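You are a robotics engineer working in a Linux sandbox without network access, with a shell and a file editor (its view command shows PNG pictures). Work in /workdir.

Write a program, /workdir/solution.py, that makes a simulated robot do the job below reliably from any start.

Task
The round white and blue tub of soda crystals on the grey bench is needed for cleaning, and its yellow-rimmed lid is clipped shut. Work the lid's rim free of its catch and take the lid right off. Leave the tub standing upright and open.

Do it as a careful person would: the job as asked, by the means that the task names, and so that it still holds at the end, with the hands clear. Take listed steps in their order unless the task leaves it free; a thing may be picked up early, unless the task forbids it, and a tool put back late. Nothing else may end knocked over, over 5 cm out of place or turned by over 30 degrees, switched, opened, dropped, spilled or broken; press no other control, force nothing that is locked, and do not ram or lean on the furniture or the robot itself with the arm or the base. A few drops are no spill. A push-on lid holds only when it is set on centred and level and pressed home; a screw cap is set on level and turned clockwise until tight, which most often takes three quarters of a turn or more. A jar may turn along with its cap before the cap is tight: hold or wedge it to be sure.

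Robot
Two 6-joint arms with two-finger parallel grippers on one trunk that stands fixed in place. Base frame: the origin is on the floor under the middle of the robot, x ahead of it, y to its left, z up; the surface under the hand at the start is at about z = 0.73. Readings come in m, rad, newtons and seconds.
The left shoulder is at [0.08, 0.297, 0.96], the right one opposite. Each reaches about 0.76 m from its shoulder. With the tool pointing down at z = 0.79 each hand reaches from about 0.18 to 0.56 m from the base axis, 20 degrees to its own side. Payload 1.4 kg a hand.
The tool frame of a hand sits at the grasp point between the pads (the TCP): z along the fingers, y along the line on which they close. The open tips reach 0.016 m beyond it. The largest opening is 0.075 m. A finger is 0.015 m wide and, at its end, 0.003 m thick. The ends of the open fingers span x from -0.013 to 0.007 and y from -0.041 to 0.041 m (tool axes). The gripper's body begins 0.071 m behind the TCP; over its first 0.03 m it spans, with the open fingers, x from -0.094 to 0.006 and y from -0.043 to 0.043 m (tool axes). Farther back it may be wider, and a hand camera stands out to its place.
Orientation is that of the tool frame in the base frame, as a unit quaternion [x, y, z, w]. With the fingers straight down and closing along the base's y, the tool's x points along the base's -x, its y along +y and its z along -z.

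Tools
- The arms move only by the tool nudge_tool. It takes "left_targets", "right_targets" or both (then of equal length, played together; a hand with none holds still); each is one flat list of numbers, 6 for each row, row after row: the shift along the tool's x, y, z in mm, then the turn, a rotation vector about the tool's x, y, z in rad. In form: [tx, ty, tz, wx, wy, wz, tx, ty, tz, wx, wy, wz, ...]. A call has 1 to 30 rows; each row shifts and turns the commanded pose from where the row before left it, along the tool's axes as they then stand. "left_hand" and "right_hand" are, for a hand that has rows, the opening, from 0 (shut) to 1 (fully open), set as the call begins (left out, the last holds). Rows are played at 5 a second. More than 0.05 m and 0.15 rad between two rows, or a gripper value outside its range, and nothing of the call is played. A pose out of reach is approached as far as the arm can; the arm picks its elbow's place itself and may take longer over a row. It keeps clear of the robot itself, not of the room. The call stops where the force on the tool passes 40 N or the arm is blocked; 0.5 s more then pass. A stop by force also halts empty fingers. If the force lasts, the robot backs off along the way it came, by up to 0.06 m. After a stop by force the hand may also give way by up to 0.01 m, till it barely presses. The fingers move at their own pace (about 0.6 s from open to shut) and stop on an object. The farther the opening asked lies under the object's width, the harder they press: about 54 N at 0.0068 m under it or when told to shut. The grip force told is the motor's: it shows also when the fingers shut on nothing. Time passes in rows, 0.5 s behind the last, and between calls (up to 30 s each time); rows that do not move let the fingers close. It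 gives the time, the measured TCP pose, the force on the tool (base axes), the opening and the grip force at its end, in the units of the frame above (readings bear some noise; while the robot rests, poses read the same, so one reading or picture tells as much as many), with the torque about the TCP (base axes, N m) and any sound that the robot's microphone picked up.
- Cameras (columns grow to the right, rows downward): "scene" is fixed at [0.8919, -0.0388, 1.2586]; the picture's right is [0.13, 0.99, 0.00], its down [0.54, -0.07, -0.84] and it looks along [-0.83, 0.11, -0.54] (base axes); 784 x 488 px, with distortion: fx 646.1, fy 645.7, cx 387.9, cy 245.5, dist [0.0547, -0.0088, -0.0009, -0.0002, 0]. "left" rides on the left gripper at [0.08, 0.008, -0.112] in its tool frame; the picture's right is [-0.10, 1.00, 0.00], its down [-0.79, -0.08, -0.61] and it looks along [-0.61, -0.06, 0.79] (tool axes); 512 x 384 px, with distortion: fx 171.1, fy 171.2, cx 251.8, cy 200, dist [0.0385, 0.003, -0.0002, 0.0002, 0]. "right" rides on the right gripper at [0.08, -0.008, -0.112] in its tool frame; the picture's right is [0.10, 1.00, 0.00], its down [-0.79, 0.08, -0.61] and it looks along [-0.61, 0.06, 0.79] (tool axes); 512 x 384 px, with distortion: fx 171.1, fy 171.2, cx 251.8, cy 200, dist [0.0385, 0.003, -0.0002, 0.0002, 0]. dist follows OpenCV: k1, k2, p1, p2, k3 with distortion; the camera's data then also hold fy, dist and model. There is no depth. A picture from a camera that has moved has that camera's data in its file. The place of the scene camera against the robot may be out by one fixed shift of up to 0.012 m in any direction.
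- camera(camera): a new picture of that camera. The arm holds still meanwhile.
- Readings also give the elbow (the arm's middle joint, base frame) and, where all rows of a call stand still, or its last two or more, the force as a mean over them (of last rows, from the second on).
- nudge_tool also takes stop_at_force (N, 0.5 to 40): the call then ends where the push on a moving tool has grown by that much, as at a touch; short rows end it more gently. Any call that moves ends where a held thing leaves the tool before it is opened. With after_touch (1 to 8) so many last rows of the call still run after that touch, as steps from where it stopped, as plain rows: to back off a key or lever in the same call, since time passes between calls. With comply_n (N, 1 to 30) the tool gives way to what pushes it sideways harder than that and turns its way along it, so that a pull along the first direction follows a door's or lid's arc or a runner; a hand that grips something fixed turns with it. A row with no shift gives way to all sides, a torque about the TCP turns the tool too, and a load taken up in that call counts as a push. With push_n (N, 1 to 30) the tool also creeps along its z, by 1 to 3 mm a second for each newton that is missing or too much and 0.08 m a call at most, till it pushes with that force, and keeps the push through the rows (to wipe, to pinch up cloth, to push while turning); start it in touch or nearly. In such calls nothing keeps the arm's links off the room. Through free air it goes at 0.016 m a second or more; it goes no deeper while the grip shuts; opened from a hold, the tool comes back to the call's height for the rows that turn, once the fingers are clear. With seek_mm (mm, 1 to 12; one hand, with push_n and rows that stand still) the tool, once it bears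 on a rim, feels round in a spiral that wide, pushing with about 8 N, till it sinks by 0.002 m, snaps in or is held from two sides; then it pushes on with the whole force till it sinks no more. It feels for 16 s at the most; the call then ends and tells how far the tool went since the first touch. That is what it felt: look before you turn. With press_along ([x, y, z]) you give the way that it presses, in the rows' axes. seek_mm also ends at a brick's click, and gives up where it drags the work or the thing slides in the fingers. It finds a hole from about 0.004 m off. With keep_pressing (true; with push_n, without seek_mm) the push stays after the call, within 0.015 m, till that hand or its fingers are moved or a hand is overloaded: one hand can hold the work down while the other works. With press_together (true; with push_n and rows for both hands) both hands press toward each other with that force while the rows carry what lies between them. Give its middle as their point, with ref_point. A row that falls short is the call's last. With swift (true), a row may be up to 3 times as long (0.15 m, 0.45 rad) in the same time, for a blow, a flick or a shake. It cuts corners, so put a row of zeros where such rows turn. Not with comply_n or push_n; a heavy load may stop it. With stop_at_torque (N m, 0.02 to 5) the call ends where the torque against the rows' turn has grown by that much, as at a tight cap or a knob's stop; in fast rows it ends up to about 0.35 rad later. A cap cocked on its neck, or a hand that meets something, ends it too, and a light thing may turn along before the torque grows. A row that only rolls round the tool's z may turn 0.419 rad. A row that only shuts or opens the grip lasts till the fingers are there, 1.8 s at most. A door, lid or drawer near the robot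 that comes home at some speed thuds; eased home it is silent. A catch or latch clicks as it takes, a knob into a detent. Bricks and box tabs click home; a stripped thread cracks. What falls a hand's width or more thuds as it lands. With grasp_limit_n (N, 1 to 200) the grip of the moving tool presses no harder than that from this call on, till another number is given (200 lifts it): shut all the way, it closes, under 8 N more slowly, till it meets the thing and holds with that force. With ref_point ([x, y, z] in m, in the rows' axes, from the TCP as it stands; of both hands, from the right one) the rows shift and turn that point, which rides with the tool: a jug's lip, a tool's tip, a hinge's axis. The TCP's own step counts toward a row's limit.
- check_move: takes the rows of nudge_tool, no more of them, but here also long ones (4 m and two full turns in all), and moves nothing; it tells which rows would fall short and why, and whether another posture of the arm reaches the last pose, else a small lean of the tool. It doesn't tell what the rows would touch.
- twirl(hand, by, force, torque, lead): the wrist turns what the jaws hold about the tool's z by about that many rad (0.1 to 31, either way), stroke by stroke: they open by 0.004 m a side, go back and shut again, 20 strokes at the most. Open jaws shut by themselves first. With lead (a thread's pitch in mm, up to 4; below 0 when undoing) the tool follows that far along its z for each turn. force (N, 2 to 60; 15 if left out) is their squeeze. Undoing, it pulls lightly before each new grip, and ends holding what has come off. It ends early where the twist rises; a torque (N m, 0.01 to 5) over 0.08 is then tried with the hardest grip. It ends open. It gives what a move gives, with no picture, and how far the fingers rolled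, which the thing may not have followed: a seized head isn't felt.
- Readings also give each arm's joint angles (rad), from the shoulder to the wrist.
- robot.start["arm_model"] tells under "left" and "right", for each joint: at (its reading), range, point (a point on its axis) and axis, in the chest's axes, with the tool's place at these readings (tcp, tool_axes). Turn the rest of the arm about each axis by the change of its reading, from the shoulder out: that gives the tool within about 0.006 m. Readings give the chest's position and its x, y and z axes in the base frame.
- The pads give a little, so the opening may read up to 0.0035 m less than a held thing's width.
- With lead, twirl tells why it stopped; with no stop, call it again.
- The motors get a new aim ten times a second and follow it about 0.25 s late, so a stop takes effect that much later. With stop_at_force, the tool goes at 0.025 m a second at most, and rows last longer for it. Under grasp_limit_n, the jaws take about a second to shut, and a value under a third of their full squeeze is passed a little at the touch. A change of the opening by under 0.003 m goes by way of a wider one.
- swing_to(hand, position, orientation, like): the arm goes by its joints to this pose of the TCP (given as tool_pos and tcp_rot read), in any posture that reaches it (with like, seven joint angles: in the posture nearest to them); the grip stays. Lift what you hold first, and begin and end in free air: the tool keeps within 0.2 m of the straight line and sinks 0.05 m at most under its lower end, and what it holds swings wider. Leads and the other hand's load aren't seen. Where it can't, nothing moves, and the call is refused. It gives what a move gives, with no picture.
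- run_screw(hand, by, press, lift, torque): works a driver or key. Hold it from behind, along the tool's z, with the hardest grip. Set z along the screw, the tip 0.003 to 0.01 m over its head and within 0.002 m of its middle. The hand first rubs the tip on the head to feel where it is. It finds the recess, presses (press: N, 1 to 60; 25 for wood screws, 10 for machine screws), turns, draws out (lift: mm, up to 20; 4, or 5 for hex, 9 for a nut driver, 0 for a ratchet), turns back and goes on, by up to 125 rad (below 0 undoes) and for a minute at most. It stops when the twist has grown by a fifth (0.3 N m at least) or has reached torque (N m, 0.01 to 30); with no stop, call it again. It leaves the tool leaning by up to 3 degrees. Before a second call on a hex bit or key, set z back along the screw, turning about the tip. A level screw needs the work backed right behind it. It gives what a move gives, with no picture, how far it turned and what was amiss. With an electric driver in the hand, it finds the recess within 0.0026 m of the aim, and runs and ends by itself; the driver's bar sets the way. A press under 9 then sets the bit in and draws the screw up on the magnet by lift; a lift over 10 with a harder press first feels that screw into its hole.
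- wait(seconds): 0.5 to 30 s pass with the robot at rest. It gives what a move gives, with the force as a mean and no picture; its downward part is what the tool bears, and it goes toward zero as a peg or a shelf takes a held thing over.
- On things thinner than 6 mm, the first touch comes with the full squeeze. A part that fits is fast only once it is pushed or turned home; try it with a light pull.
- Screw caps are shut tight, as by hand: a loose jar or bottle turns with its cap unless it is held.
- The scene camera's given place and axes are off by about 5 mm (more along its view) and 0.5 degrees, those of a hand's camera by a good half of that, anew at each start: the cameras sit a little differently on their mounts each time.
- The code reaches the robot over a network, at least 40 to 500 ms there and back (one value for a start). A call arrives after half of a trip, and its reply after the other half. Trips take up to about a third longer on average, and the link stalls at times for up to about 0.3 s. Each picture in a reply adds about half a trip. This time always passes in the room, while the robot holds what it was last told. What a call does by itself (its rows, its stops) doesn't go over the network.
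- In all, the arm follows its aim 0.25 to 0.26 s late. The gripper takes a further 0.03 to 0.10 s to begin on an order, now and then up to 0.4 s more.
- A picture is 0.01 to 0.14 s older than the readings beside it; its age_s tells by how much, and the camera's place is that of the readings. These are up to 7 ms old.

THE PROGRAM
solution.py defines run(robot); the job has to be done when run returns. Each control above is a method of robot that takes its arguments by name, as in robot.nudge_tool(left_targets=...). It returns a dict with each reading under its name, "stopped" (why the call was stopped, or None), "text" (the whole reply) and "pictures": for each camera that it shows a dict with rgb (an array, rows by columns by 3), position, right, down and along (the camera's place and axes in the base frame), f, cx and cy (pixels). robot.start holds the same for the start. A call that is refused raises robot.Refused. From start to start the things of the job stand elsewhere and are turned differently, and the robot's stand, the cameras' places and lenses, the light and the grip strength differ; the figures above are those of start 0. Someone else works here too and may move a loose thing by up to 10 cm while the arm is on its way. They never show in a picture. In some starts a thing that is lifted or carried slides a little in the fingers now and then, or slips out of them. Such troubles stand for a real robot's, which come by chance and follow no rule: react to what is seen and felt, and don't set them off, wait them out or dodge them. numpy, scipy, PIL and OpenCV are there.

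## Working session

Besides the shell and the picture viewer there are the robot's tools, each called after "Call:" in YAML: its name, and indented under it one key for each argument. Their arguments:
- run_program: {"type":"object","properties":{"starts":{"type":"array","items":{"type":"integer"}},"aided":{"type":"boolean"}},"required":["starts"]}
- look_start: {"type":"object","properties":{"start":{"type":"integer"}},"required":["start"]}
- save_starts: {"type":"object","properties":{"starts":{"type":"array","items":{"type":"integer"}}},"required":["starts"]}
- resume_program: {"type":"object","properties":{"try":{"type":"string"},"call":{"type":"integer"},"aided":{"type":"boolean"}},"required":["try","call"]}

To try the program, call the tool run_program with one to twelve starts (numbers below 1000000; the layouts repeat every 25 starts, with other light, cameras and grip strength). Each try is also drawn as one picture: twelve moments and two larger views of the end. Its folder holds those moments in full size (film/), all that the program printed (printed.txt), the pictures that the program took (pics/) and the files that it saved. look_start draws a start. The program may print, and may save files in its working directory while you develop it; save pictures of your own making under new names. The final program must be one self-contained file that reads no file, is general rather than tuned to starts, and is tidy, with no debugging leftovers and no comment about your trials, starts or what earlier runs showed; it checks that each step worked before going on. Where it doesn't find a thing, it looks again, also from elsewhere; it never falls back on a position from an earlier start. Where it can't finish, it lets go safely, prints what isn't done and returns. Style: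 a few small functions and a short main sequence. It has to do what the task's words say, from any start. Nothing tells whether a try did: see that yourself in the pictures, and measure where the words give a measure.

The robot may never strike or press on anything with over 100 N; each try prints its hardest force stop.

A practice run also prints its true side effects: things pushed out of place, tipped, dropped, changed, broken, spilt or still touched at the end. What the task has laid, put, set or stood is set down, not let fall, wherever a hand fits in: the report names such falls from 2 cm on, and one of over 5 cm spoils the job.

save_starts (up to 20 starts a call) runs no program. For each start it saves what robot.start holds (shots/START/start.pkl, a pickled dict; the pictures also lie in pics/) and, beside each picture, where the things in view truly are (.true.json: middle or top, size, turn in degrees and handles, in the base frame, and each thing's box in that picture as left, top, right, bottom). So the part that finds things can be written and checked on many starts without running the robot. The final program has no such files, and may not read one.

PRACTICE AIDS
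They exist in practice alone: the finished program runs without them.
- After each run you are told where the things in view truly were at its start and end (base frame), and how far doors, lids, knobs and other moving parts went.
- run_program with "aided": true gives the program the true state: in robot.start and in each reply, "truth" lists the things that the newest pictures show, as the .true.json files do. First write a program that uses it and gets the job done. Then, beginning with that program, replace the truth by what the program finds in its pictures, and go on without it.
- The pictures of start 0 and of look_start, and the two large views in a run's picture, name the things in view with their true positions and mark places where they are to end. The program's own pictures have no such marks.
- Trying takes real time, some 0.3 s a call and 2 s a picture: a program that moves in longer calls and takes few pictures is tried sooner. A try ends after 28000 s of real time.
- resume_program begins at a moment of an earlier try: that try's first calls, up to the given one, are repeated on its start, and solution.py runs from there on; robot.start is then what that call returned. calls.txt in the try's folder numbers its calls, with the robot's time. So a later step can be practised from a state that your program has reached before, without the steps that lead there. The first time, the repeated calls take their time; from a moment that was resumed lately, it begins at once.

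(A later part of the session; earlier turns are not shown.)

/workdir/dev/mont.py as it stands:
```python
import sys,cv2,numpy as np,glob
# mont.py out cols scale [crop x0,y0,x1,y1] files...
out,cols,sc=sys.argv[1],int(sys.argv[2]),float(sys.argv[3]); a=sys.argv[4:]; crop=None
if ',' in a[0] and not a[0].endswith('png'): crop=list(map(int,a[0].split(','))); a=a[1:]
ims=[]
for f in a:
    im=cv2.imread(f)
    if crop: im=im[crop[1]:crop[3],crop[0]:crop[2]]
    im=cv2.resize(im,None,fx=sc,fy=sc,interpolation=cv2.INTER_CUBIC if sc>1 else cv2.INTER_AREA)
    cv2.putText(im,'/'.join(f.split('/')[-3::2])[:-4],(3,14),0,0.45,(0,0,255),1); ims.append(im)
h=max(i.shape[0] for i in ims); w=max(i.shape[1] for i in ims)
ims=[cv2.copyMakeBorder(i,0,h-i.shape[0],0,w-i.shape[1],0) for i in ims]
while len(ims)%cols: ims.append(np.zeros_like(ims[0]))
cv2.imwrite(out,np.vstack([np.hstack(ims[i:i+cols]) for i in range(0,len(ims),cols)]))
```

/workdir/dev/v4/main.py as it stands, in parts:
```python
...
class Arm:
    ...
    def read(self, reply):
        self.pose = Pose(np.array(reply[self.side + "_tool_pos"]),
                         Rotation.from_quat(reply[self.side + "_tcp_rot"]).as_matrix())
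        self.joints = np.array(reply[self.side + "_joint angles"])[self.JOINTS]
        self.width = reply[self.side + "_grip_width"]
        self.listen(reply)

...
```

```bash
cd /workdir; ls runs/046_start615 | head -80; grep -n "DROPPED" runs/046_start615/log.txt; awk '/DROPPED/{f=1} f' runs/046_start615/log.txt | cut -c1-220
```

```text
c003.jpg
c005.jpg
c007.jpg
c009.jpg
c011.jpg
c013.jpg
c015.jpg
c016.jpg
c017.jpg
c021.jpg
c022.jpg
c031.jpg
c035.jpg
c037.jpg
c039.jpg
c045.jpg
c049.jpg
c056.jpg
c058.jpg
c060.jpg
c062.jpg
c065.jpg
c067.jpg
c070.jpg
c072.jpg
c076.jpg
c078.jpg
c080.jpg
c082.jpg
c084.jpg
c091.jpg
c093.jpg
c096.jpg
c098.jpg
c102.jpg
c104.jpg
c106.jpg
c108.jpg
c110.jpg
c117.jpg
c119.jpg
c122.jpg
c124.jpg
c128.jpg
c130.jpg
c132.jpg
c134.jpg
c136.jpg
c143.jpg
c145.jpg
calls.txt
film
film.png
log.txt
pics
printed.txt
solution.py
79:  DROPPED
  DROPPED
  take_lid -> Lid([515.1  91.4 838. ] [-0.018  0.012] 0.97)
53 t=86.6 l 12 rows [419.  -47.  926.9] F [2.2, 0.7, -1.7] w 0.0018 55.3 q [ 0.64  0.68  2.4  -1.52  1.46  1.56]
54 t=89.2 l 7 rows [443.5 -65.9 932.2] F [-0.8, 1.8, 1.0] w 0.0018 55.9 q [ 0.65  0.8   2.24 -1.58  1.47  1.57] stopped in row 7 (left hand): the arm was blocked; the commanded pose is now the measured one
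55 t=96.3 l 30 rows [452.9 -71.2 925.8] F [0.2, -0.2, 5.2] w 0.0024 55.5 q [ 0.65  0.85  2.19 -1.58  1.49  1.6 ] stopped in row 30 (left hand): the arm was blocked; the commanded pose is now the measured one
56 camera left tub [0.439, -0.054, 0.784] y-126 t0 lid [0.458, -0.068, 0.87] y-133 t108
57 t=98.4 l 3 rows [453.8 -71.1 926.9] F [1.0, -0.4, -2.8] w 0.0301 0.1 q [ 0.65  0.84  2.19 -1.57  1.49  1.6 ]
58 camera left tub [0.439, -0.054, 0.784] y-127 t0 lid [0.465, -0.077, 0.842] y-136 t180
59 t=104.8 l 30 rows [454.5 -81.8 875. ] F [0.6, 0.8, -1.0] w 0.0301 0.0 q [ 0.66  0.82  2.15 -1.25  1.46  1.58] stopped in row 22 (left hand): the force on the tool changed by as much as was asked; the commanded pose no
60 camera left tub [0.443, -0.06, 0.784] y-126 t0 lid [0.469, -0.083, 0.847] y-136 t170
61 t=107.3 l 8 rows [420.8 -49.7 871.1] F [2.3, -0.5, -0.1] w 0.0301 0.1 q [ 0.64  0.74  2.36 -1.36  1.45  1.56]
62 camera left tub [0.443, -0.06, 0.784] y-126 t0 lid [0.467, -0.083, 0.842] y-137 t180
  lay_lid -> None
63 t=108.6 l 2 rows [422.8 -51.8 914.3] F [2.2, -2.4, -3.9] w 0.0301 0.0 q [ 0.64  0.57  2.37 -1.2   1.44  1.56]
64 t=112.3 l 15 rows [ 428.7  126.  1007.5] F [-4.0, 1.3, -2.4] w 0.0 41.0 q [0.45 0.57 0.96 1.41 1.59 0.01]
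65 camera left tub [0.443, -0.06, 0.784] y-126 t0 lid [0.467, -0.083, 0.842] y-137 t180
66 t=113.7 l 2 rows [ 387.3  146.5 1002.7] F [8.0, -4.5, 4.9] w 0.0 40.9 q [0.44 0.39 1.26 1.34 1.59 0.01]
67 camera left tub [0.443, -0.06, 0.784] y-126 t0 lid [0.467, -0.083, 0.842] y-137 t180
  tub_stands_open -> False
68 t=115.5 l 4 rows [ 321.1  230.  1007.7] F [4.1, -2.6, 3.5] w 0.0 41.1 q [0.27 0.02 1.68 1.28 1.59 0.01]
69 t=116.4 r 1 rows [ 308.6 -405.2 1002.6] F [-3.8, 0.9, -2.0] w 0.0 43.2 q [-0.4   0.01  1.71  1.26  1.57  0.  ]
70 camera scene tub [0.443, -0.06, 0.784] y-126 t0 lid [0.467, -0.083, 0.842] y-137 t180
  find_lid -> Lid([480.8 -72.9 857.5] [-0.002 -0.004] 0.97)
  locate -> Lid([480.8 -72.9 836. ] [0. 0.] 0.97)
  pry_stances -> (St(in -95 sl 25 p 0 c 15 -1) St(in 93 sl 33 p 30 c 0 1))
  unclip -> (<<run_path>.Arm object at 0x7f256722cc20> Lid([480.8 -72.9 836. ] [0. 0.] 0.97))
71 t=119.3 l 5 rows [301.9  83.8 999.6] F [-2.7, 3.3, -1.5] w 0.0 41.0 q [0.73 0.25 1.45 1.31 1.58 0.  ]
72 camera left tub [0.443, -0.06, 0.784] y-126 t0 lid [0.467, -0.083, 0.842] y-137 t180
73 check every row is in reach
74 check every row is in reach
  choose_spot -> [608.8  55.1 730. ]
  pinch_stance -> St(in -72 sl -11 p 0 c 0 -1)
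75 t=124.1 l 17 rows [493.7  44.3 896.5] F [1.3, -0.1, 0.7] w 0.0339 0.0 q [ 0.18  0.97  1.76 -1.06  0.32  1.48]
76 camera left tub [0.443, -0.06, 0.784] y-126 t0 lid [0.467, -0.083, 0.842] y-137 t180
  find_lid -> Lid([461.8 -73.4 844.8] [-0.     0.006] 0.91)
77 t=126.0 l 4 rows [440.7  25.  839.4] F [3.5, 1.3, -2.0] w 0.0339 0.0 q [ 0.25  1.08  1.94 -1.38  0.38  1.52]
78 camera left tub [0.443, -0.06, 0.784] y-126 t0 lid [0.467, -0.083, 0.842] y-137 t180
  geo gap 40.9 below 4.0 slant 9 lead -0.05 pitch 2.6 az -73 score 0.90
79 t=128.9 l 6 rows [447.4  -3.3 838.8] F [-2.6, 3.6, 2.9] w 0.0339 0.1 q [ 0.31  1.13  1.86 -1.41  0.45  1.58]
80 camera left tub [0.445, -0.076, 0.784] y-129 t0 lid [0.468, -0.1, 0.842] y-140 t180
  geo gap 29.8 below 4.1 slant 8 lead -0.05 pitch 2.8 az -74 score 0.75
81 t=131.4 l 3 rows [450.1 -21.4 837.4] F [-2.8, 2.3, 4.3] w 0.0339 0.0 q [ 0.35  1.17  1.8  -1.44  0.49  1.61]
82 camera left tub [0.446, -0.094, 0.784] y-131 t0 lid [0.468, -0.119, 0.842] y-142 t180
  geo gap 28.9 below 4.8 slant 6 lead -0.04 pitch 2.4 az -77 score 0.49
83 t=133.8 l 3 rows [449.5 -39.9 837.1] F [-3.0, 3.6, 4.6] w 0.0339 0.1 q [ 0.39  1.2   1.75 -1.45  0.52  1.62]
84 camera left tub [0.445, -0.113, 0.784] y-131 t0 lid [0.467, -0.137, 0.842] y-142 t180
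  geo gap 29.9 below 3.7 slant 5 lead -0.07 pitch 4.1 az -77 score 0.39
  close_in -> Lid([ 463.3 -137.6  850.3] [-0.018  0.107] 0.39)
85 t=137.3 l 8 rows [452.7 -72.4 835.9] F [1.6, 2.1, -1.6] w 0.0339 0.0 q [ 0.45  1.28  1.63 -1.48  0.6   1.69]
86 t=138.8 l 3 rows [452.6 -72.8 834.8] F [-1.1, 2.4, 1.6] w 0.0 42.9 q [ 0.46  1.28  1.63 -1.47  0.6   1.69]
87 t=140.2 l 3 rows [453.  -73.3 836.1] F [-2.5, 3.2, 2.3] w 0.0339 0.1 q [ 0.46  1.28  1.63 -1.48  0.6   1.7 ]
88 t=141.7 l 4 rows [440.3 -41.6 835.7] F [1.0, -0.8, -4.0] w 0.0339 0.1 q [ 0.4   1.2   1.78 -1.47  0.52  1.63]
89 t=143.0 l 3 rows [443.3 -41.5 913.4] F [2.0, -1.8, -5.3] w 0.0339 0.1 q [ 0.4   0.94  1.88 -1.31  0.53  1.64]
  take_lid -> None
90 t=146.9 l 16 rows [ 382.3    9.3 1000.6] F [-0.1, 1.0, -2.0] w 0.0 43.7 q [0.74 0.57 1.   1.28 1.58 0.01]
91 camera left tub [0.444, -0.146, 0.784] y-135 t0 lid [0.464, -0.171, 0.842] y-146 t180
92 t=148.2 l 2 rows [ 365.4   26.5 1005.5] F [3.7, -4.0, 2.7] w 0.0 43.1 q [0.73 0.57 0.96 1.41 1.58 0.  ]
93 camera left tub [0.444, -0.146, 0.784] y-135 t0 lid [0.464, -0.171, 0.842] y-146 t180
  tub_stands_open -> False
94 t=150.6 l 7 rows [ 320.9  230.4 1007.5] F [4.4, -2.8, 2.9] w 0.0 42.9 q [0.27 0.02 1.68 1.28 1.59 0.01]
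95 t=151.5 r 1 rows [ 309.1 -404.8 1007. ] F [5.0, -2.1, 2.0] w 0.0 42.8 q [-0.4   0.    1.7   1.26  1.57  0.  ]
96 camera scene tub [0.444, -0.146, 0.784] y-135 t0 lid [0.464, -0.171, 0.842] y-146 t180
  find_lid -> Lid([ 475.6 -161.6  853.8] [0.001 0.002] 0.98)
  locate -> Lid([ 475.6 -161.6  836. ] [0. 0.] 0.98)
  pry_stances -> (St(in -95 sl 25 p 0 c 15 -1) St(in 93 sl 33 p 30 c 0 1))
  unclip -> (<<run_path>.Arm object at 0x7f256722cc20> Lid([ 475.6 -161.6  836. ] [0. 0.] 0.98))
97 t=154.9 l 8 rows [ 313.5   16.6 1000.3] F [-2.3, 3.9, -2.3] w 0.0 43.1 q [ 0.84  0.48  1.12  1.4   1.58 -0.  ]
98 camera left tub [0.444, -0.146, 0.784] y-135 t0 lid [0.464, -0.171, 0.842] y-146 t180
99 check every row is in reach
100 check every row is in reach
  choose_spot -> [539.6  -1.6 730. ]
  pinch_stance -> St(in -68 sl -11 p 0 c 0 -1)
101 t=159.6 l 16 rows [482.9 -40.3 891.6] F [-3.8, 1.4, 3.8] w 0.0339 0.2 q [ 0.37  1.    1.75 -1.11  0.57  1.53]
102 camera left tub [0.444, -0.146, 0.784] y-135 t0 lid [0.464, -0.171, 0.842] y-146 t180
  find_lid -> Lid([ 458.3 -160.6  846.6] [0.008 0.01 ] 0.92)
103 t=161.4 l 4 rows [430.7 -63.  838.9] F [1.2, 0.4, 1.9] w 0.0339 0.1 q [ 0.46  1.11  1.88 -1.37  0.66  1.56]
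104 camera left tub [0.444, -0.146, 0.784] y-135 t0 lid [0.464, -0.171, 0.842] y-146 t180
  geo gap 43.1 below 5.7 slant 9 lead -0.06 pitch 3.3 az -70 score 0.88
105 t=164.3 l 6 rows [437.7 -93.4 837.3] F [-3.1, 4.8, 4.9] w 0.0339 0.1 q [ 0.52  1.18  1.75 -1.37  0.7   1.59]
106 camera left tub [0.447, -0.164, 0.784] y-135 t0 lid [0.468, -0.188, 0.842] y-146 t180
  geo gap 31.0 below 6.1 slant 10 lead -0.07 pitch 4.1 az -69 score 0.53
107 t=167.0 l 4 rows [ 442.3 -110.9  836.4] F [-2.1, 4.0, 4.0] w 0.0339 0.0 q [ 0.55  1.24  1.65 -1.41  0.74  1.63]
108 camera left tub [0.451, -0.182, 0.784] y-136 t0 lid [0.471, -0.207, 0.842] y-147 t180
  geo gap 35.9 below 6.9 slant 10 lead -0.03 pitch 1.8 az -70 score 0.40
109 t=169.8 l 4 rows [ 448.1 -132.6  836.6] F [-4.7, 4.3, 3.9] w 0.0339 0.0 q [ 0.58  1.28  1.56 -1.35  0.77  1.63]
110 camera left tub [0.456, -0.204, 0.784] y-137 t0 lid [0.475, -0.229, 0.842] y-148 t180
  geo gap 34.2 below 6.6 slant 8 lead -0.04 pitch 2.5 az -71 score 0.36
  close_in -> Lid([ 472.9 -231.9  852.9] [-0.003  0.104] 0.36)
111 t=173.6 l 9 rows [ 455.7 -165.4  837.2] F [-2.2, 3.7, 1.1] w 0.0339 0.0 q [ 0.62  1.35  1.38 -1.27  0.82  1.67]
112 t=175.0 l 3 rows [ 455.9 -166.1  835. ] F [-2.9, 4.5, 2.8] w 0.0 43.3 q [ 0.63  1.36  1.38 -1.26  0.82  1.67]
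113 t=177.4 l 3 rows [ 456.3 -164.8  835.9] F [1.2, 0.1, -1.2] w 0.0339 0.1 q [ 0.62  1.35  1.38 -1.27  0.82  1.67]
114 t=178.9 l 4 rows [ 446.8 -136.9  838.4] F [0.7, -1.1, -1.6] w 0.0339 0.0 q [ 0.59  1.29  1.55 -1.36  0.78  1.67]
115 t=180.1 l 3 rows [ 447.5 -138.5  909.2] F [4.2, -2.0, -4.4] w 0.0339 0.0 q [ 0.59  1.07  1.66 -1.26  0.79  1.67]
  take_lid -> None
116 t=184.1 l 16 rows [ 363.3  -40.  1000.4] F [-0.6, 2.4, -2.9] w 0.0 43.4 q [0.84 0.54 1.06 1.14 1.58 0.  ]
117 camera left tub [0.455, -0.238, 0.784] y-144 t0 lid [0.471, -0.264, 0.842] y-155 t180
118 t=185.3 l 1 rows [ 347.4  -21.5 1011.8] F [0.2, 1.2, 0.3] w 0.0 43.2 q [0.84 0.54 1.   1.29 1.57 0.  ]
119 camera left tub [0.455, -0.238, 0.784] y-144 t0 lid [0.471, -0.264, 0.842] y-155 t180
  tub_stands_open -> False
120 t=188.1 l 9 rows [ 323.3  229.1 1009.6] F [6.4, -3.2, 3.5] w 0.0 42.8 q [0.27 0.03 1.66 1.29 1.59 0.01]
121 t=188.9 r 1 rows [ 309.  -404.6 1004.5] F [-0.2, 0.2, 1.5] w 0.0 43.0 q [-0.4   0.01  1.7   1.26  1.57  0.  ]
122 camera scene tub [0.455, -0.238, 0.784] y-144 t0 lid [0.471, -0.264, 0.842] y-155 t180
  find_lid -> Lid([ 485.2 -248.7  858.3] [-0.006 -0.003] 0.96)
  locate -> Lid([ 485.2 -248.7  836. ] [0. 0.] 0.96)
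  pry_stances -> (St(in -85 sl 25 p 0 c 15 -1) St(in 103 sl 33 p 30 c 0 1))
  unclip -> (<<run_path>.Arm object at 0x7f256722cc20> Lid([ 485.2 -248.7  836. ] [0. 0.] 0.96))
123 t=192.6 l 9 rows [317.1 -34.9 998.3] F [-5.8, 7.6, -5.5] w 0.0 43.6 q [0.92 0.59 0.97 1.35 1.58 0.  ]
124 camera left tub [0.455, -0.238, 0.784] y-144 t0 lid [0.471, -0.264, 0.842] y-155 t180
125 check every row is in reach
126 check every row is in reach
  choose_spot -> [437.2 -88.7 730. ]
  pinch_stance -> St(in -72 sl -11 p 0 c 0 -1)
127 t=197.3 l 16 rows [ 499.6 -132.2  893.3] F [-1.7, -1.2, 3.3] w 0.0339 0.0 q [ 0.52  1.18  1.32 -0.88  0.63  1.54]
128 camera left tub [0.455, -0.238, 0.784] y-144 t0 lid [0.471, -0.264, 0.842] y-155 t180
  find_lid -> Lid([ 467.1 -254.2  849.1] [0.003 0.013] 0.97)
129 t=199.4 l 4 rows [ 446.2 -157.5  839. ] F [3.3, -1.6, -1.0] w 0.0339 0.0 q [ 0.61  1.26  1.46 -1.12  0.73  1.57]
130 camera left tub [0.455, -0.238, 0.784] y-144 t0 lid [0.471, -0.264, 0.842] y-155 t180
  geo gap 39.3 below 9.7 slant 9 lead -0.03 pitch 1.8 az -74 score 0.74
131 t=202.5 l 6 rows [ 449.5 -183.6  836.9] F [-6.1, 7.3, 4.5] w 0.0339 0.0 q [ 0.65  1.32  1.32 -1.04  0.75  1.57]
132 camera left tub [0.455, -0.254, 0.784] y-142 t0 lid [0.473, -0.279, 0.842] y-154 t180
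  geo gap 30.6 below 12.0 slant 12 lead -0.04 pitch 2.1 az -72 score 0.76
133 t=204.9 l 3 rows [ 454.8 -197.9  836.7] F [-7.8, 10.3, 6.4] w 0.0339 0.0 q [ 0.66  1.37  1.21 -0.99  0.76  1.58]
134 camera left tub [0.459, -0.268, 0.784] y-144 t0 lid [0.476, -0.294, 0.842] y-155 t180
  geo gap 28.8 below 10.2 slant 10 lead -0.09 pitch 5.0 az -74 score 0.54
135 t=207.5 l 3 rows [ 471.2 -202.4  836.3] F [-3.3, 10.1, 3.2] w 0.0339 0.1 q [ 0.66  1.44  1.1  -1.04  0.81  1.62]
136 camera left tub [0.469, -0.273, 0.784] y-154 t0 lid [0.481, -0.301, 0.842] y-166 t180
  geo gap 32.6 below 15.0 slant -3 lead -0.02 pitch 1.0 az -84 score 0.36
  close_in -> Lid([ 475.5 -304.3  857.4] [-0.037  0.059] 0.36)
137 t=210.7 l 7 rows [ 493.5 -219.9  843.7] F [-3.2, 12.0, 4.2] w 0.0339 0.0 q [ 0.66  1.51  0.91 -0.91  0.86  1.59]
138 t=212.2 l 3 rows [ 488.7 -224.1  838.3] F [-3.5, 9.4, 3.9] w 0.0 42.7 q [ 0.67  1.52  0.9  -0.89  0.86  1.58]
139 t=213.6 l 3 rows [ 493.9 -222.4  847.1] F [4.0, 5.5, 0.6] w 0.0339 0.0 q [ 0.67  1.52  0.89 -0.91  0.87  1.59]
140 t=215.1 l 4 rows [ 452.5 -209.3  840.3] F [5.3, -4.3, -4.7] w 0.0339 0.0 q [ 0.68  1.39  1.18 -1.04  0.8   1.58]
141 t=216.3 l 3 rows [ 455.8 -209.   907.2] F [3.7, -3.9, -3.4] w 0.0339 0.1 q [ 0.68  1.21  1.26 -0.95  0.79  1.58]
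  take_lid -> None
142 t=220.0 l 15 rows [359.3 -86.1 998. ] F [4.1, -4.7, 0.3] w 0.0 42.9 q [ 0.91  0.55  1.09  0.98  1.57 -0.  ]
143 camera left tub [0.484, -0.285, 0.784] y-164 t0 lid [0.488, -0.324, 0.842] y-172 t180
  tub_stands_open -> True
144 t=221.6 l 3 rows [ 349.7   -2.8 1011.7] F [-0.5, 0.0, -1.1] w 0.0 42.8 q [0.81 0.58 0.93 1.39 1.58 0.  ]
145 camera left tub [0.484, -0.285, 0.784] y-164 t0 lid [0.488, -0.324, 0.842] y-172 t180
  find_lid -> Lid([ 547.8 -469.7  748.1] [0.039 0.079] 0.37)
  lid_lies_on_bench -> True
```

View /workdir/runs/046_start615/film.png

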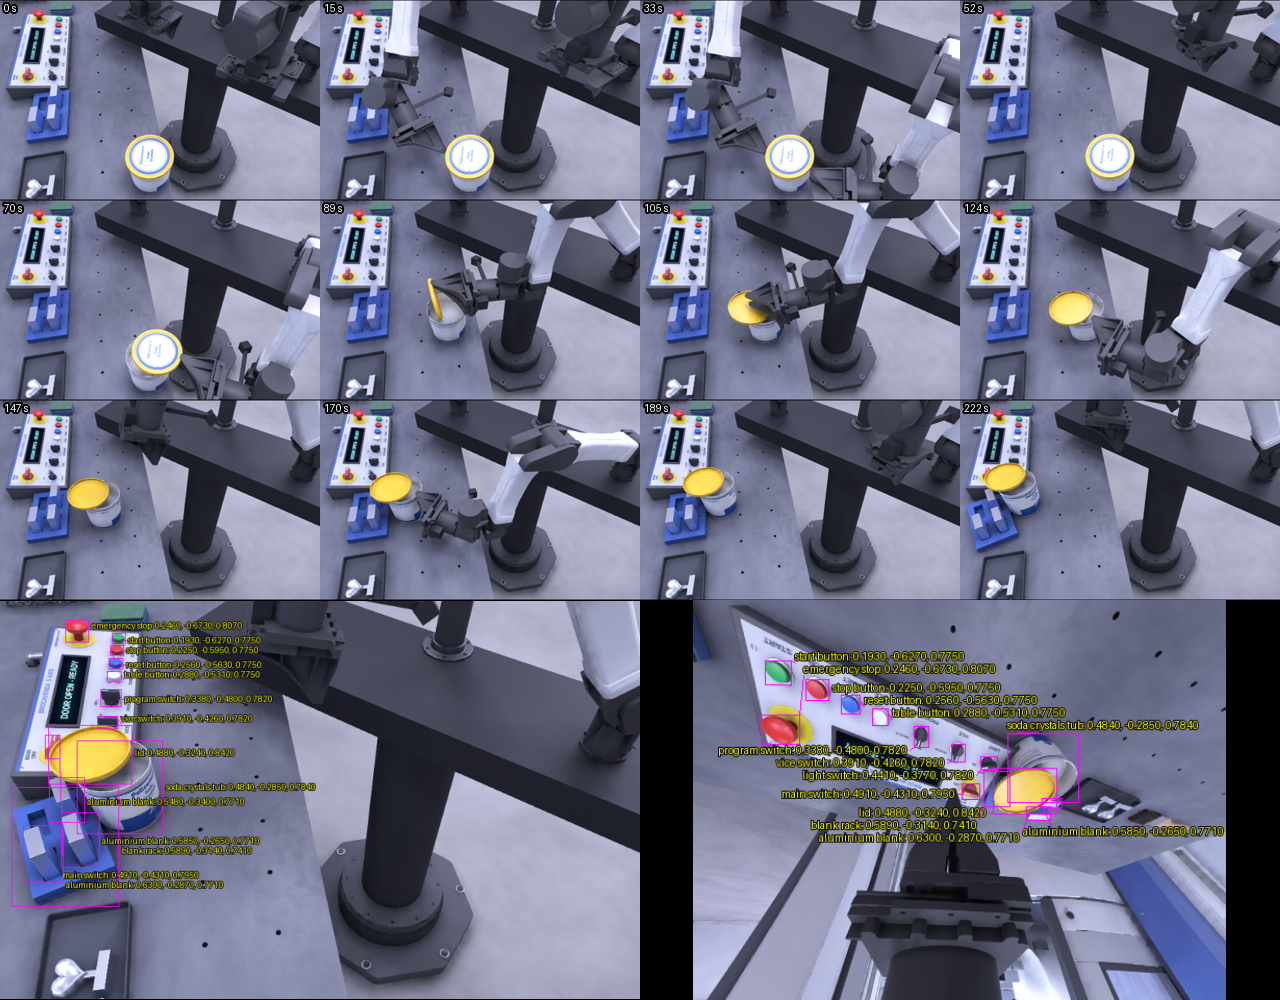

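```bash
cd /workdir; awk '/DROPPED/{f=1} f' runs/047_start603/log.txt | grep -v "check every" | sed -e 's/ q \[.*\]//' | cut -c1-170 | head -90; grep -l "slipped" runs/*/printed.txt
```

```text
runs/045_start615/printed.txt
runs/047_start619/printed.txt
```

View /workdir/runs/047_start603/film.png

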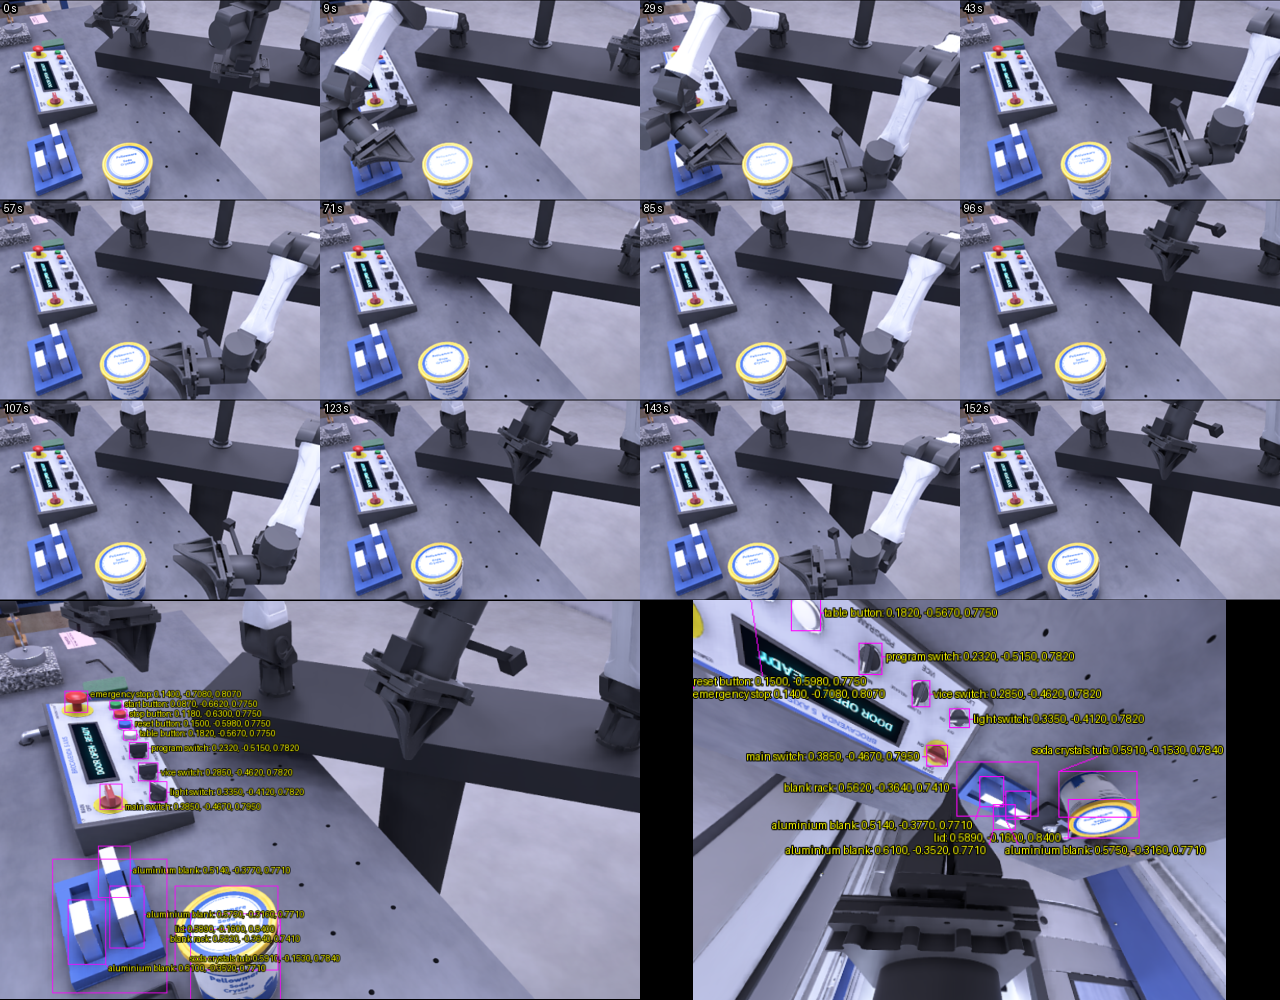

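```bash
cd /workdir; grep -v "check every" runs/047_start603/log.txt | sed -e 's/ F \[[^]]*\]//' | cut -c1-170 | head -125
```

```text
1 t=1.8 l 6 rows [ 321.5  231.9 1005.7] w 0.0749 0.2 q [0.25 0.   1.71 1.26 1.57 0.01]
2 t=3.6 r 6 rows [ 307.4 -406.2 1007.2] w 0.0749 0.0 q [-0.4   0.    1.7   1.26  1.58  0.  ]
3 camera scene tub [0.578, -0.129, 0.784] y122 t0 lid [0.578, -0.129, 0.836] y122 t0
  find_lid -> Lid([ 578.1 -115.9  834.9] [-0.003 -0.001] 0.79)
  locate -> Lid([ 578.1 -115.9  836. ] [0. 0.] 0.79)
  pry_stances -> (St(in -85 sl 25 p 0 c 15 -1) St(in 103 sl 33 p 30 c 0 1))
4 t=7.7 r 12 rows [ 567.2 -233.5  898.4] w 0.0 37.9 q [-0.17  0.97  1.06  0.8   0.56  0.35]
5 camera right tub [0.578, -0.129, 0.784] y122 t0 lid [0.578, -0.129, 0.836] y122 t0
  camera_error -> [ 0.1  3.  -0.2]
  find_lid -> Lid([ 571.2 -135.   849.2] [ 0.034 -0.033] 0.80)
6 t=9.5 r 4 rows [ 582.9 -232.1  832.3] w 0.0 38.2 q [-0.16  1.18  0.96  0.72  0.53  0.38]
7 camera right tub [0.578, -0.129, 0.784] y122 t0 lid [0.578, -0.129, 0.836] y122 t0
  geo gap 26.7 below 19.3 slant 22 lead -0.46 pitch 30.3 az 95 score 0.73
8 t=12.0 r 4 rows [ 585.  -210.7  826.4] w 0.0 38.0 q [-0.12  1.18  0.97  0.66  0.53  0.44]
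9 camera right tub [0.578, -0.129, 0.784] y122 t0 lid [0.578, -0.129, 0.836] y122 t0
  geo gap 4.8 below 25.9 slant 26 lead -0.43 pitch 29.7 az 100 score 0.68
  close_in -> Lid([ 573.5 -138.1  847.5] [ 0.049 -0.034] 0.68)
10 t=17.1 l 17 rows [546.3   1.  892. ] w 0.0 38.2 q [ 0.3   1.04  1.76 -1.23  0.82  1.83]
11 camera left tub [0.578, -0.129, 0.784] y122 t0 lid [0.578, -0.129, 0.836] y122 t0
  camera_error -> [ 2.  -1.3  1.5]
  find_lid -> Lid([ 578.3 -131.3  834. ] [-0.01   0.008] 0.75)
12 t=18.8 l 4 rows [562.5 -31.  817.8] w 0.0 38.2 q [ 0.35  1.35  1.47 -1.26  0.87  1.84]
13 camera left tub [0.578, -0.129, 0.784] y122 t0 lid [0.578, -0.129, 0.836] y122 t0
  geo gap 32.2 below 14.9 slant -21 lead 0.08 pitch 1.4 az -81 score 0.98
14 t=21.3 l 4 rows [569.4 -55.  821.4] w 0.0 38.4 q [ 0.39  1.39  1.37 -1.23  0.92  1.82]
15 camera left tub [0.578, -0.129, 0.784] y122 t0 lid [0.578, -0.129, 0.836] y122 t0
  geo gap 9.0 below 11.7 slant -24 lead 0.10 pitch 0.0 az -84 score 0.99
  close_in -> Lid([ 577.9 -134.7  836.2] [-0.051  0.01 ] 0.99)
16 camera right tub [0.578, -0.129, 0.784] y122 t0 lid [0.578, -0.129, 0.836] y122 t0
  geo gap 5.1 below 26.1 slant 26 lead -0.43 pitch 29.8 az 100 score 0.67
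17 camera left tub [0.578, -0.129, 0.784] y122 t0 lid [0.578, -0.129, 0.836] y122 t0
  geo gap 8.4 below 12.3 slant -24 lead 0.11 pitch -0.1 az -84 score 0.98
18 t=25.4 r 4 rows [ 583.8 -205.9  830.3] w 0.0 38.5 q [-0.11  1.17  0.98  0.66  0.54  0.47]
19 t=26.4 l 2 rows [570.7 -62.8 822.9] w 0.0 38.2 q [ 0.4   1.4   1.34 -1.21  0.93  1.82]
20 t=29.0 l 10 rows [566.9 -68.9 823.8] w 0.0 38.4 q [ 0.41  1.4   1.34 -1.21  0.92  1.82] RF [1.1, -5.6, 0.2]
21 camera right tub [0.578, -0.13, 0.784] y122 t0 lid [0.578, -0.13, 0.836] y122 t0
  geo gap -5.5 below 20.9 slant 22 lead -0.44 pitch 30.4 az 98 score 0.67
22 camera left tub [0.578, -0.13, 0.784] y122 t0 lid [0.578, -0.13, 0.836] y122 t0
  geo gap -2.6 below 11.2 slant -21 lead 0.09 pitch 0.2 az -82 score 0.99
23 t=31.4 l 3 rows [566.6 -69.  823.2] w 0.022 0.1 q [ 0.41  1.4   1.34 -1.2   0.92  1.82] heard: pop
24 t=34.0 l 10 rows [568.6 -64.7 822.2] w 0.022 0.1 q [ 0.4   1.4   1.34 -1.21  0.92  1.82] RF [2.1, -0.4, 0.1]
25 t=35.4 l 4 rows [560.9 -30.4 821.2] w 0.022 0.1 q [ 0.35  1.35  1.48 -1.29  0.87  1.82]
26 t=36.8 l 4 rows [561.3 -29.6 918.9] w 0.022 0.1 q [ 0.35  1.04  1.64 -1.16  0.87  1.82]
27 t=38.1 r 4 rows [ 583.1 -241.5  831.4] w 0.0 38.1 q [-0.18  1.22  0.86  0.83  0.53  0.35]
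28 t=39.5 r 4 rows [ 584.8 -240.5  917.9] w 0.0 38.5 q [-0.18  1.16  0.64  1.12  0.53  0.34]
29 t=42.5 r 12 rows [ 309.1 -405.5 1005.8] w 0.0 38.2 q [-0.4   0.    1.7   1.26  1.57  0.  ]
  unclip -> (<<run_path>.Arm object at 0x7f32d8648c20> Lid([ 577.9 -134.7  836.2] [0. 0.] 0.99))
30 t=46.7 l 18 rows [ 378.3   30.9 1005.7] w 0.0 40.6 q [0.7  0.56 1.   1.35 1.57 0.01]
31 camera left tub [0.578, -0.129, 0.784] y123 t0 lid [0.577, -0.133, 0.84] y122 t5
  choose_spot -> [465.9  -6.7 730. ]
  pinch_stance -> St(in -60 sl -11 p 0 c 0 -1)
34 t=51.0 l 16 rows [566.8 -14.8 901.2] w 0.0338 0.0 q [ 0.28  1.12  1.46 -0.99  0.62  1.57]
35 camera left tub [0.578, -0.129, 0.784] y123 t0 lid [0.577, -0.133, 0.84] y122 t5
  find_lid -> Lid([ 582.4 -134.8  839.4] [-0.038 -0.066] 0.83)
36 t=52.6 l 4 rows [542.5 -43.9 846.1] w 0.0338 0.1 q [ 0.35  1.19  1.5  -1.03  0.69  1.45]
37 camera left tub [0.578, -0.129, 0.784] y123 t0 lid [0.577, -0.133, 0.84] y122 t5
  geo gap 29.6 below -1.5 slant 6 lead -0.01 pitch 0.1 az -65 score 0.96
38 t=55.1 l 4 rows [547.  -65.6 844.5] w 0.0338 0.1 q [ 0.39  1.23  1.41 -1.    0.72  1.43]
39 camera left tub [0.578, -0.129, 0.784] y123 t0 lid [0.577, -0.133, 0.84] y122 t5
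  geo gap 10.5 below -0.2 slant 11 lead 0.00 pitch -0.2 az -60 score 0.97
  close_in -> Lid([ 578.2 -138.6  840.8] [-0.065 -0.076] 0.97)
40 t=57.3 l 4 rows [554.  -76.6 844.2] w 0.0338 0.1 q [ 0.4   1.26  1.34 -0.96  0.74  1.44]
41 t=58.7 l 3 rows [554.6 -77.6 843.6] w 0.0 40.2 q [ 0.41  1.26  1.34 -0.96  0.75  1.43]
42 t=60.9 l 3 rows [556.8 -76.9 856. ] w 0.0338 0.0 q [ 0.4   1.26  1.33 -1.    0.74  1.44]
43 t=62.3 l 4 rows [539.9 -47.2 843.8] w 0.0338 0.0 q [ 0.36  1.19  1.51 -1.04  0.7   1.42]
44 t=63.5 l 3 rows [539.6 -49.1 916. ] w 0.0338 0.1 q [ 0.36  0.99  1.57 -0.91  0.7   1.42]
  take_lid -> None
45 t=66.9 l 14 rows [ 426.1   -6.4 1005.8] w 0.0 40.2 q [0.7  0.5  1.13 0.98 1.58 0.  ]
46 camera left tub [0.58, -0.133, 0.784] y121 t0 lid [0.579, -0.139, 0.84] y121 t5
47 t=68.1 l 2 rows [ 408.3    8.1 1005.5] w 0.0 40.1 q [0.7  0.51 1.09 1.12 1.57 0.  ]
48 camera left tub [0.58, -0.133, 0.784] y121 t0 lid [0.579, -0.139, 0.84] y121 t5
  tub_stands_open -> False
49 t=70.6 l 9 rows [ 319.1  236.4 1006.2] w 0.0 40.1 q [ 0.24 -0.01  1.72  1.26  1.58 -0.  ]
50 t=71.4 r 1 rows [ 307.3 -404.  1004.8] w 0.0 37.9 q [-0.4   0.    1.71  1.26  1.57  0.  ]
51 camera scene tub [0.58, -0.133, 0.784] y121 t0 lid [0.579, -0.139, 0.84] y121 t5
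  find_lid -> Lid([ 576.7 -126.   834.5] [-0.008 -0.028] 0.80)
  locate -> Lid([ 576.7 -126.   836. ] [0. 0.] 0.80)
  pry_stances -> (St(in -85 sl 25 p 0 c 15 -1) St(in 103 sl 33 p 30 c 0 1))
  unclip -> (<<run_path>.Arm object at 0x7f32d8648c20> Lid([ 576.7 -126.   836. ] [0. 0.] 0.80))
52 t=74.5 l 7 rows [ 377.9   37.6 1003. ] w 0.0 40.5 q [0.69 0.56 1.   1.36 1.57 0.  ]
53 camera left tub [0.58, -0.133, 0.784] y121 t0 lid [0.579, -0.139, 0.84] y121 t5
  choose_spot -> [464.7   2.  730. ]
  pinch_stance -> St(in -59 sl -11 p 0 c 0 -1)
56 t=78.8 l 16 rows [565.6  -6.6 900.2] w 0.0338 0.1 q [ 0.27  1.1   1.49 -1.01  0.62  1.56]
57 camera left tub [0.58, -0.133, 0.784] y121 t0 lid [0.579, -0.139, 0.84] y121 t5
  find_lid -> Lid([ 584.1 -140.   839.6] [-0.04  -0.061] 0.75)
58 t=80.5 l 4 rows [545.6 -49.3 843.8] w 0.0338 0.0 q [ 0.36  1.22  1.47 -1.04  0.71  1.46]
59 camera left tub [0.58, -0.133, 0.784] y121 t0 lid [0.579, -0.139, 0.84] y121 t5
  geo gap 29.7 below 1.7 slant 5 lead 0.01 pitch -0.5 az -65 score 0.95
60 t=82.8 l 4 rows [548.9 -71.3 843.6] w 0.0338 0.0 q [ 0.4   1.23  1.4  -0.97  0.75  1.42]
61 camera left tub [0.58, -0.133, 0.784] y121 t0 lid [0.579, -0.139, 0.84] y121 t5
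  geo gap 10.1 below 1.6 slant 11 lead -0.01 pitch 0.5 az -60 score 0.95
  close_in -> Lid([ 579.9 -144.1  841.4] [-0.068 -0.079] 0.95)
62 t=85.2 l 4 rows [557.9 -82.7 845.8] w 0.0338 0.1 q [ 0.41  1.27  1.31 -0.94  0.76  1.43]
63 t=86.6 l 3 rows [556.5 -84.  842.6] w 0.0 40.0 q [ 0.42  1.27  1.31 -0.92  0.76  1.43]
64 t=89.2 l 3 rows [558.6 -83.7 856.4] w 0.0338 0.0 q [ 0.41  1.26  1.31 -0.96  0.75  1.44]
65 t=90.6 l 4 rows [541.7 -53.9 845. ] w 0.0338 0.0 q [ 0.37  1.19  1.49 -1.03  0.72  1.42]
66 t=91.8 l 3 rows [542.7 -54.4 919.9] w 0.0338 0.0 q [ 0.37  0.99  1.55 -0.89  0.72  1.42]
  take_lid -> None
67 t=95.3 l 14 rows [ 429.2   -2.6 1005.9] w 0.0 39.9 q [ 0.69  0.52  1.1   1.01  1.57 -0.  ]
68 camera left tub [0.584, -0.139, 0.784] y120 t0 lid [0.582, -0.145, 0.84] y120 t5
69 t=96.4 l 2 rows [ 410.    12.3 1003. ] w 0.0 40.6 q [ 0.69  0.53  1.07  1.14  1.57 -0.  ]
70 camera left tub [0.584, -0.139, 0.784] y120 t0 lid [0.582, -0.145, 0.84] y120 t5
  tub_stands_open -> False
71 t=98.8 l 8 rows [ 323.   234.6 1009.1] w 0.0 40.0 q [0.25 0.   1.69 1.27 1.58 0.  ]
72 t=99.6 r 1 rows [ 308.7 -405.4 1004.2] w 0.0 38.4 q [-0.4   0.01  1.7   1.26  1.57  0.  ]
73 camera scene tub [0.584, -0.139, 0.784] y120 t0 lid [0.582, -0.145, 0.84] y120 t5
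  find_lid -> Lid([ 580.1 -132.1  835.2] [-0.005 -0.01 ] 0.63)
  locate -> Lid([ 580.1 -132.1  836. ] [0. 0.] 0.63)
  pry_stances -> (St(in -85 sl 25 p 0 c 15 -1) St(in 103 sl 33 p 30 c 0 1))
  unclip -> (<<run_path>.Arm object at 0x7f32d8648c20> Lid([ 580.1 -132.1  836. ] [0. 0.] 0.63))
74 t=102.8 l 7 rows [ 376.7   32.3 1002.1] w 0.0 39.9 q [0.7  0.55 1.02 1.34 1.57 0.  ]
75 camera left tub [0.584, -0.139, 0.784] y120 t0 lid [0.582, -0.145, 0.84] y120 t5
  choose_spot -> [468.1  -4.1 730. ]
  pinch_stance -> St(in -60 sl -11 p 0 c 0 -1)
78 t=107.2 l 16 rows [570.9 -13.7 900.5] w 0.0338 0.1 q [ 0.28  1.13  1.44 -0.99  0.62  1.57]
79 camera left tub [0.584, -0.139, 0.784] y120 t0 lid [0.582, -0.145, 0.84] y120 t5
  find_lid -> Lid([ 586.9 -146.3  840.2] [-0.028 -0.041] 0.58)
80 t=108.8 l 4 rows [549.6 -56.1 844.5] w 0.0338 0.2 q [ 0.37  1.24  1.42 -1.04  0.71  1.5 ]
81 camera left tub [0.584, -0.139, 0.784] y120 t0 lid [0.582, -0.145, 0.84] y120 t5
  geo gap 29.1 below 0.1 slant 5 lead 0.02 pitch -1.5 az -65 score 0.97
82 t=111.3 l 4 rows [552.7 -76.3 842.2] w 0.0338 0.0 q [ 0.4   1.25  1.35 -0.94  0.74  1.42]
83 camera left tub [0.584, -0.139, 0.784] y120 t0 lid [0.582, -0.145, 0.84] y120 t5
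  geo gap 10.8 below 2.8 slant 10 lead -0.02 pitch 1.0 az -61 score 0.96
  close_in -> Lid([ 582.8 -150.4  841.2] [-0.07  -0.077] 0.96)
```

```bash
cd /workdir; cat > dev/afterpop.py <<'E'
import re,glob,sys
for f in sorted(glob.glob('runs/0[34]*/log.txt')):
    L=open(f).read().split('\n'); 
    i=[k for k,l in enumerate(L) if 'pinch_stance' in l]
    if not i: continue
    i=i[0]; out=f.split('/')[1]
    pry=[l for l in L[:i] if 'pry_stances' in l]
    out+=' '+(re.search(r'in (-?\d+)',pry[-1]).group(1) if pry else '')+' '+re.search(r'in (-?\d+)',L[i]).group(1)
    for l in L[i:]:
        m=re.search(r'tub \[(.*?)\].*lid \[(.*?)\] y\S+ t(\d+)',l)
        if m:
            t=list(map(float,m.group(1).split(','))); d=list(map(float,m.group(2).split(',')))
            out+=f' off {1000*(d[0]-t[0]):.0f},{1000*(d[1]-t[1]):.0f} z {d[2]} t{m.group(3)}'; break
    c=[l for l in L[i:] if 'close_in' in l]
    out+=' '+(c[0].split('] ',1)[-1] if c else '')
    out+=' takes '+''.join('N' if 'None' in l else 'Y' for l in L if 'take_lid' in l)
    print(out)
E
python3 dev/afterpop.py | tail -75; python3 dev/mont.py /tmp/m.png 3 1.0 runs/047_start603/c031.jpg runs/047_start603/c035.jpg runs/047_start603/c039.jpg
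```

```text
031_start100 -105 -62 off 0,0 z 0.837 t0 [-0.01   0.028] 0.96) takes Y
031_start108 -85 -46 off -1,0 z 0.837 t0 [-0.004 -0.022] 0.97) takes Y
031_start110 -85 -32 off 1,0 z 0.837 t0 [-0.044  0.001] 0.97) takes Y
031_start116 -95 -73 off 0,0 z 0.837 t0 [-0.116  0.019] 0.97) takes Y
031_start118 -85 -52 off 0,0 z 0.837 t0 [0.014 0.002] 0.97) takes Y
031_start122 -105 -70 off 0,0 z 0.837 t0 [0.075 0.02 ] 0.97) takes Y
032_start100 -95 -61 off 0,0 z 0.837 t0 [-0.012  0.029] 0.95) takes Y
032_start116 -95 -73 off -1,-2 z 0.84 t3 [-0.137 -0.039] 0.99) takes Y
032_start205 -85 -54 off -1,-1 z 0.837 t0 [-0.055  0.008] 0.95) takes Y
032_start207 -85 -58 off 0,0 z 0.837 t0 [0.073 0.035] 0.98) takes Y
035_start304 -85 -44 off 0,0 z 0.837 t0 [0.007 0.017] 0.96) takes Y
035_start307 -85 -58 off 0,0 z 0.837 t0 [0.065 0.029] 0.97) takes Y
035_start311 -85 -53 off 0,0 z 0.837 t0 [-0.078  0.004] 0.97) takes N
035_start316 -95 -73 off 0,1 z 0.837 t0 [-0.11   0.012] 0.96) takes Y
040_start301 -85 -46 off 0,0 z 0.837 t0 [-0.048 -0.005] 0.91) takes Y
040_start302 -85 -53 off 0,0 z 0.837 t0 [-0.109  0.042] 0.97) takes Y
040_start306 -85 -47 off 0,0 z 0.837 t0 [-0.04  -0.021] 0.98) takes Y
040_start311 -85 -53 off 0,1 z 0.837 t0 [-0.08   0.006] 0.98) takes Y
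041_start400 -105 -61 [-0.023  0.031] 0.95) takes Y
041_start409 -85 -48 [-0.07   0.014] 0.97) takes Y
041_start413 -85 -37 [-0.018 -0.004] 0.97) takes Y
041_start414 -85 -48 [-0.024  0.012] 0.96) takes Y
041_start415 -85 -65 [-0.008  0.013] 0.99) takes Y
041_start417 -85 -49 [0.051 0.044] 0.99) takes Y
041_start419 -85 -50 [-0.001 -0.015] 0.96) takes Y
041_start422 -105 -70 [0.066 0.027] 0.84) takes Y
041_start423 -85 -55 [0.008 0.012] 0.97) takes Y
042_start502 -85 -53 [-0.084  0.016] 0.95) takes Y
042_start510 -85 -32 [-0.049 -0.008] 0.95) takes Y
042_start512 -85 -38 [0.003 0.023] 0.96) takes Y
042_start520 -85 -30 [ 0.087 -0.019] 0.99) takes Y
042_start524 -85 -37 [-0.005 -0.012] 0.95) takes Y
044_start420 -85 -40 [ 0.113 -0.015] 0.96) takes Y
044_start501 -85 -45 [-0.051  0.004] 0.96) takes Y
044_start513 -85 -37 [-0.031 -0.006] 0.95) takes Y
044_start522 -105 -69 [0.071 0.027] 0.83) takes Y
044_start537 -85 -38 [-0.021 -0.057] 0.92) takes Y
044_start545 -85 -40 [ 0.087 -0.012] 0.97) takes Y
045_start605 -85 -54 off 0,1 z 0.837 t0 [-0.106  0.055] 0.91) takes NY
045_start609 -85 -48 off 0,0 z 0.837 t0 [-0.08   0.027] 0.95) takes NY
045_start615 -85 -65 off 0,0 z 0.837 t0 [-0.007  0.005] 0.97) takes Y
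046_start615 -85 -65 off -1,1 z 0.837 t0 [-0.018  0.012] 0.97) takes YNNN
047_start603 -85 -60 off -1,-4 z 0.84 t5 [-0.065 -0.076] 0.97) takes NNNN
047_start619 -85 -50 off 0,0 z 0.837 t0 [-0.01  -0.002] 0.97) takes Y
```

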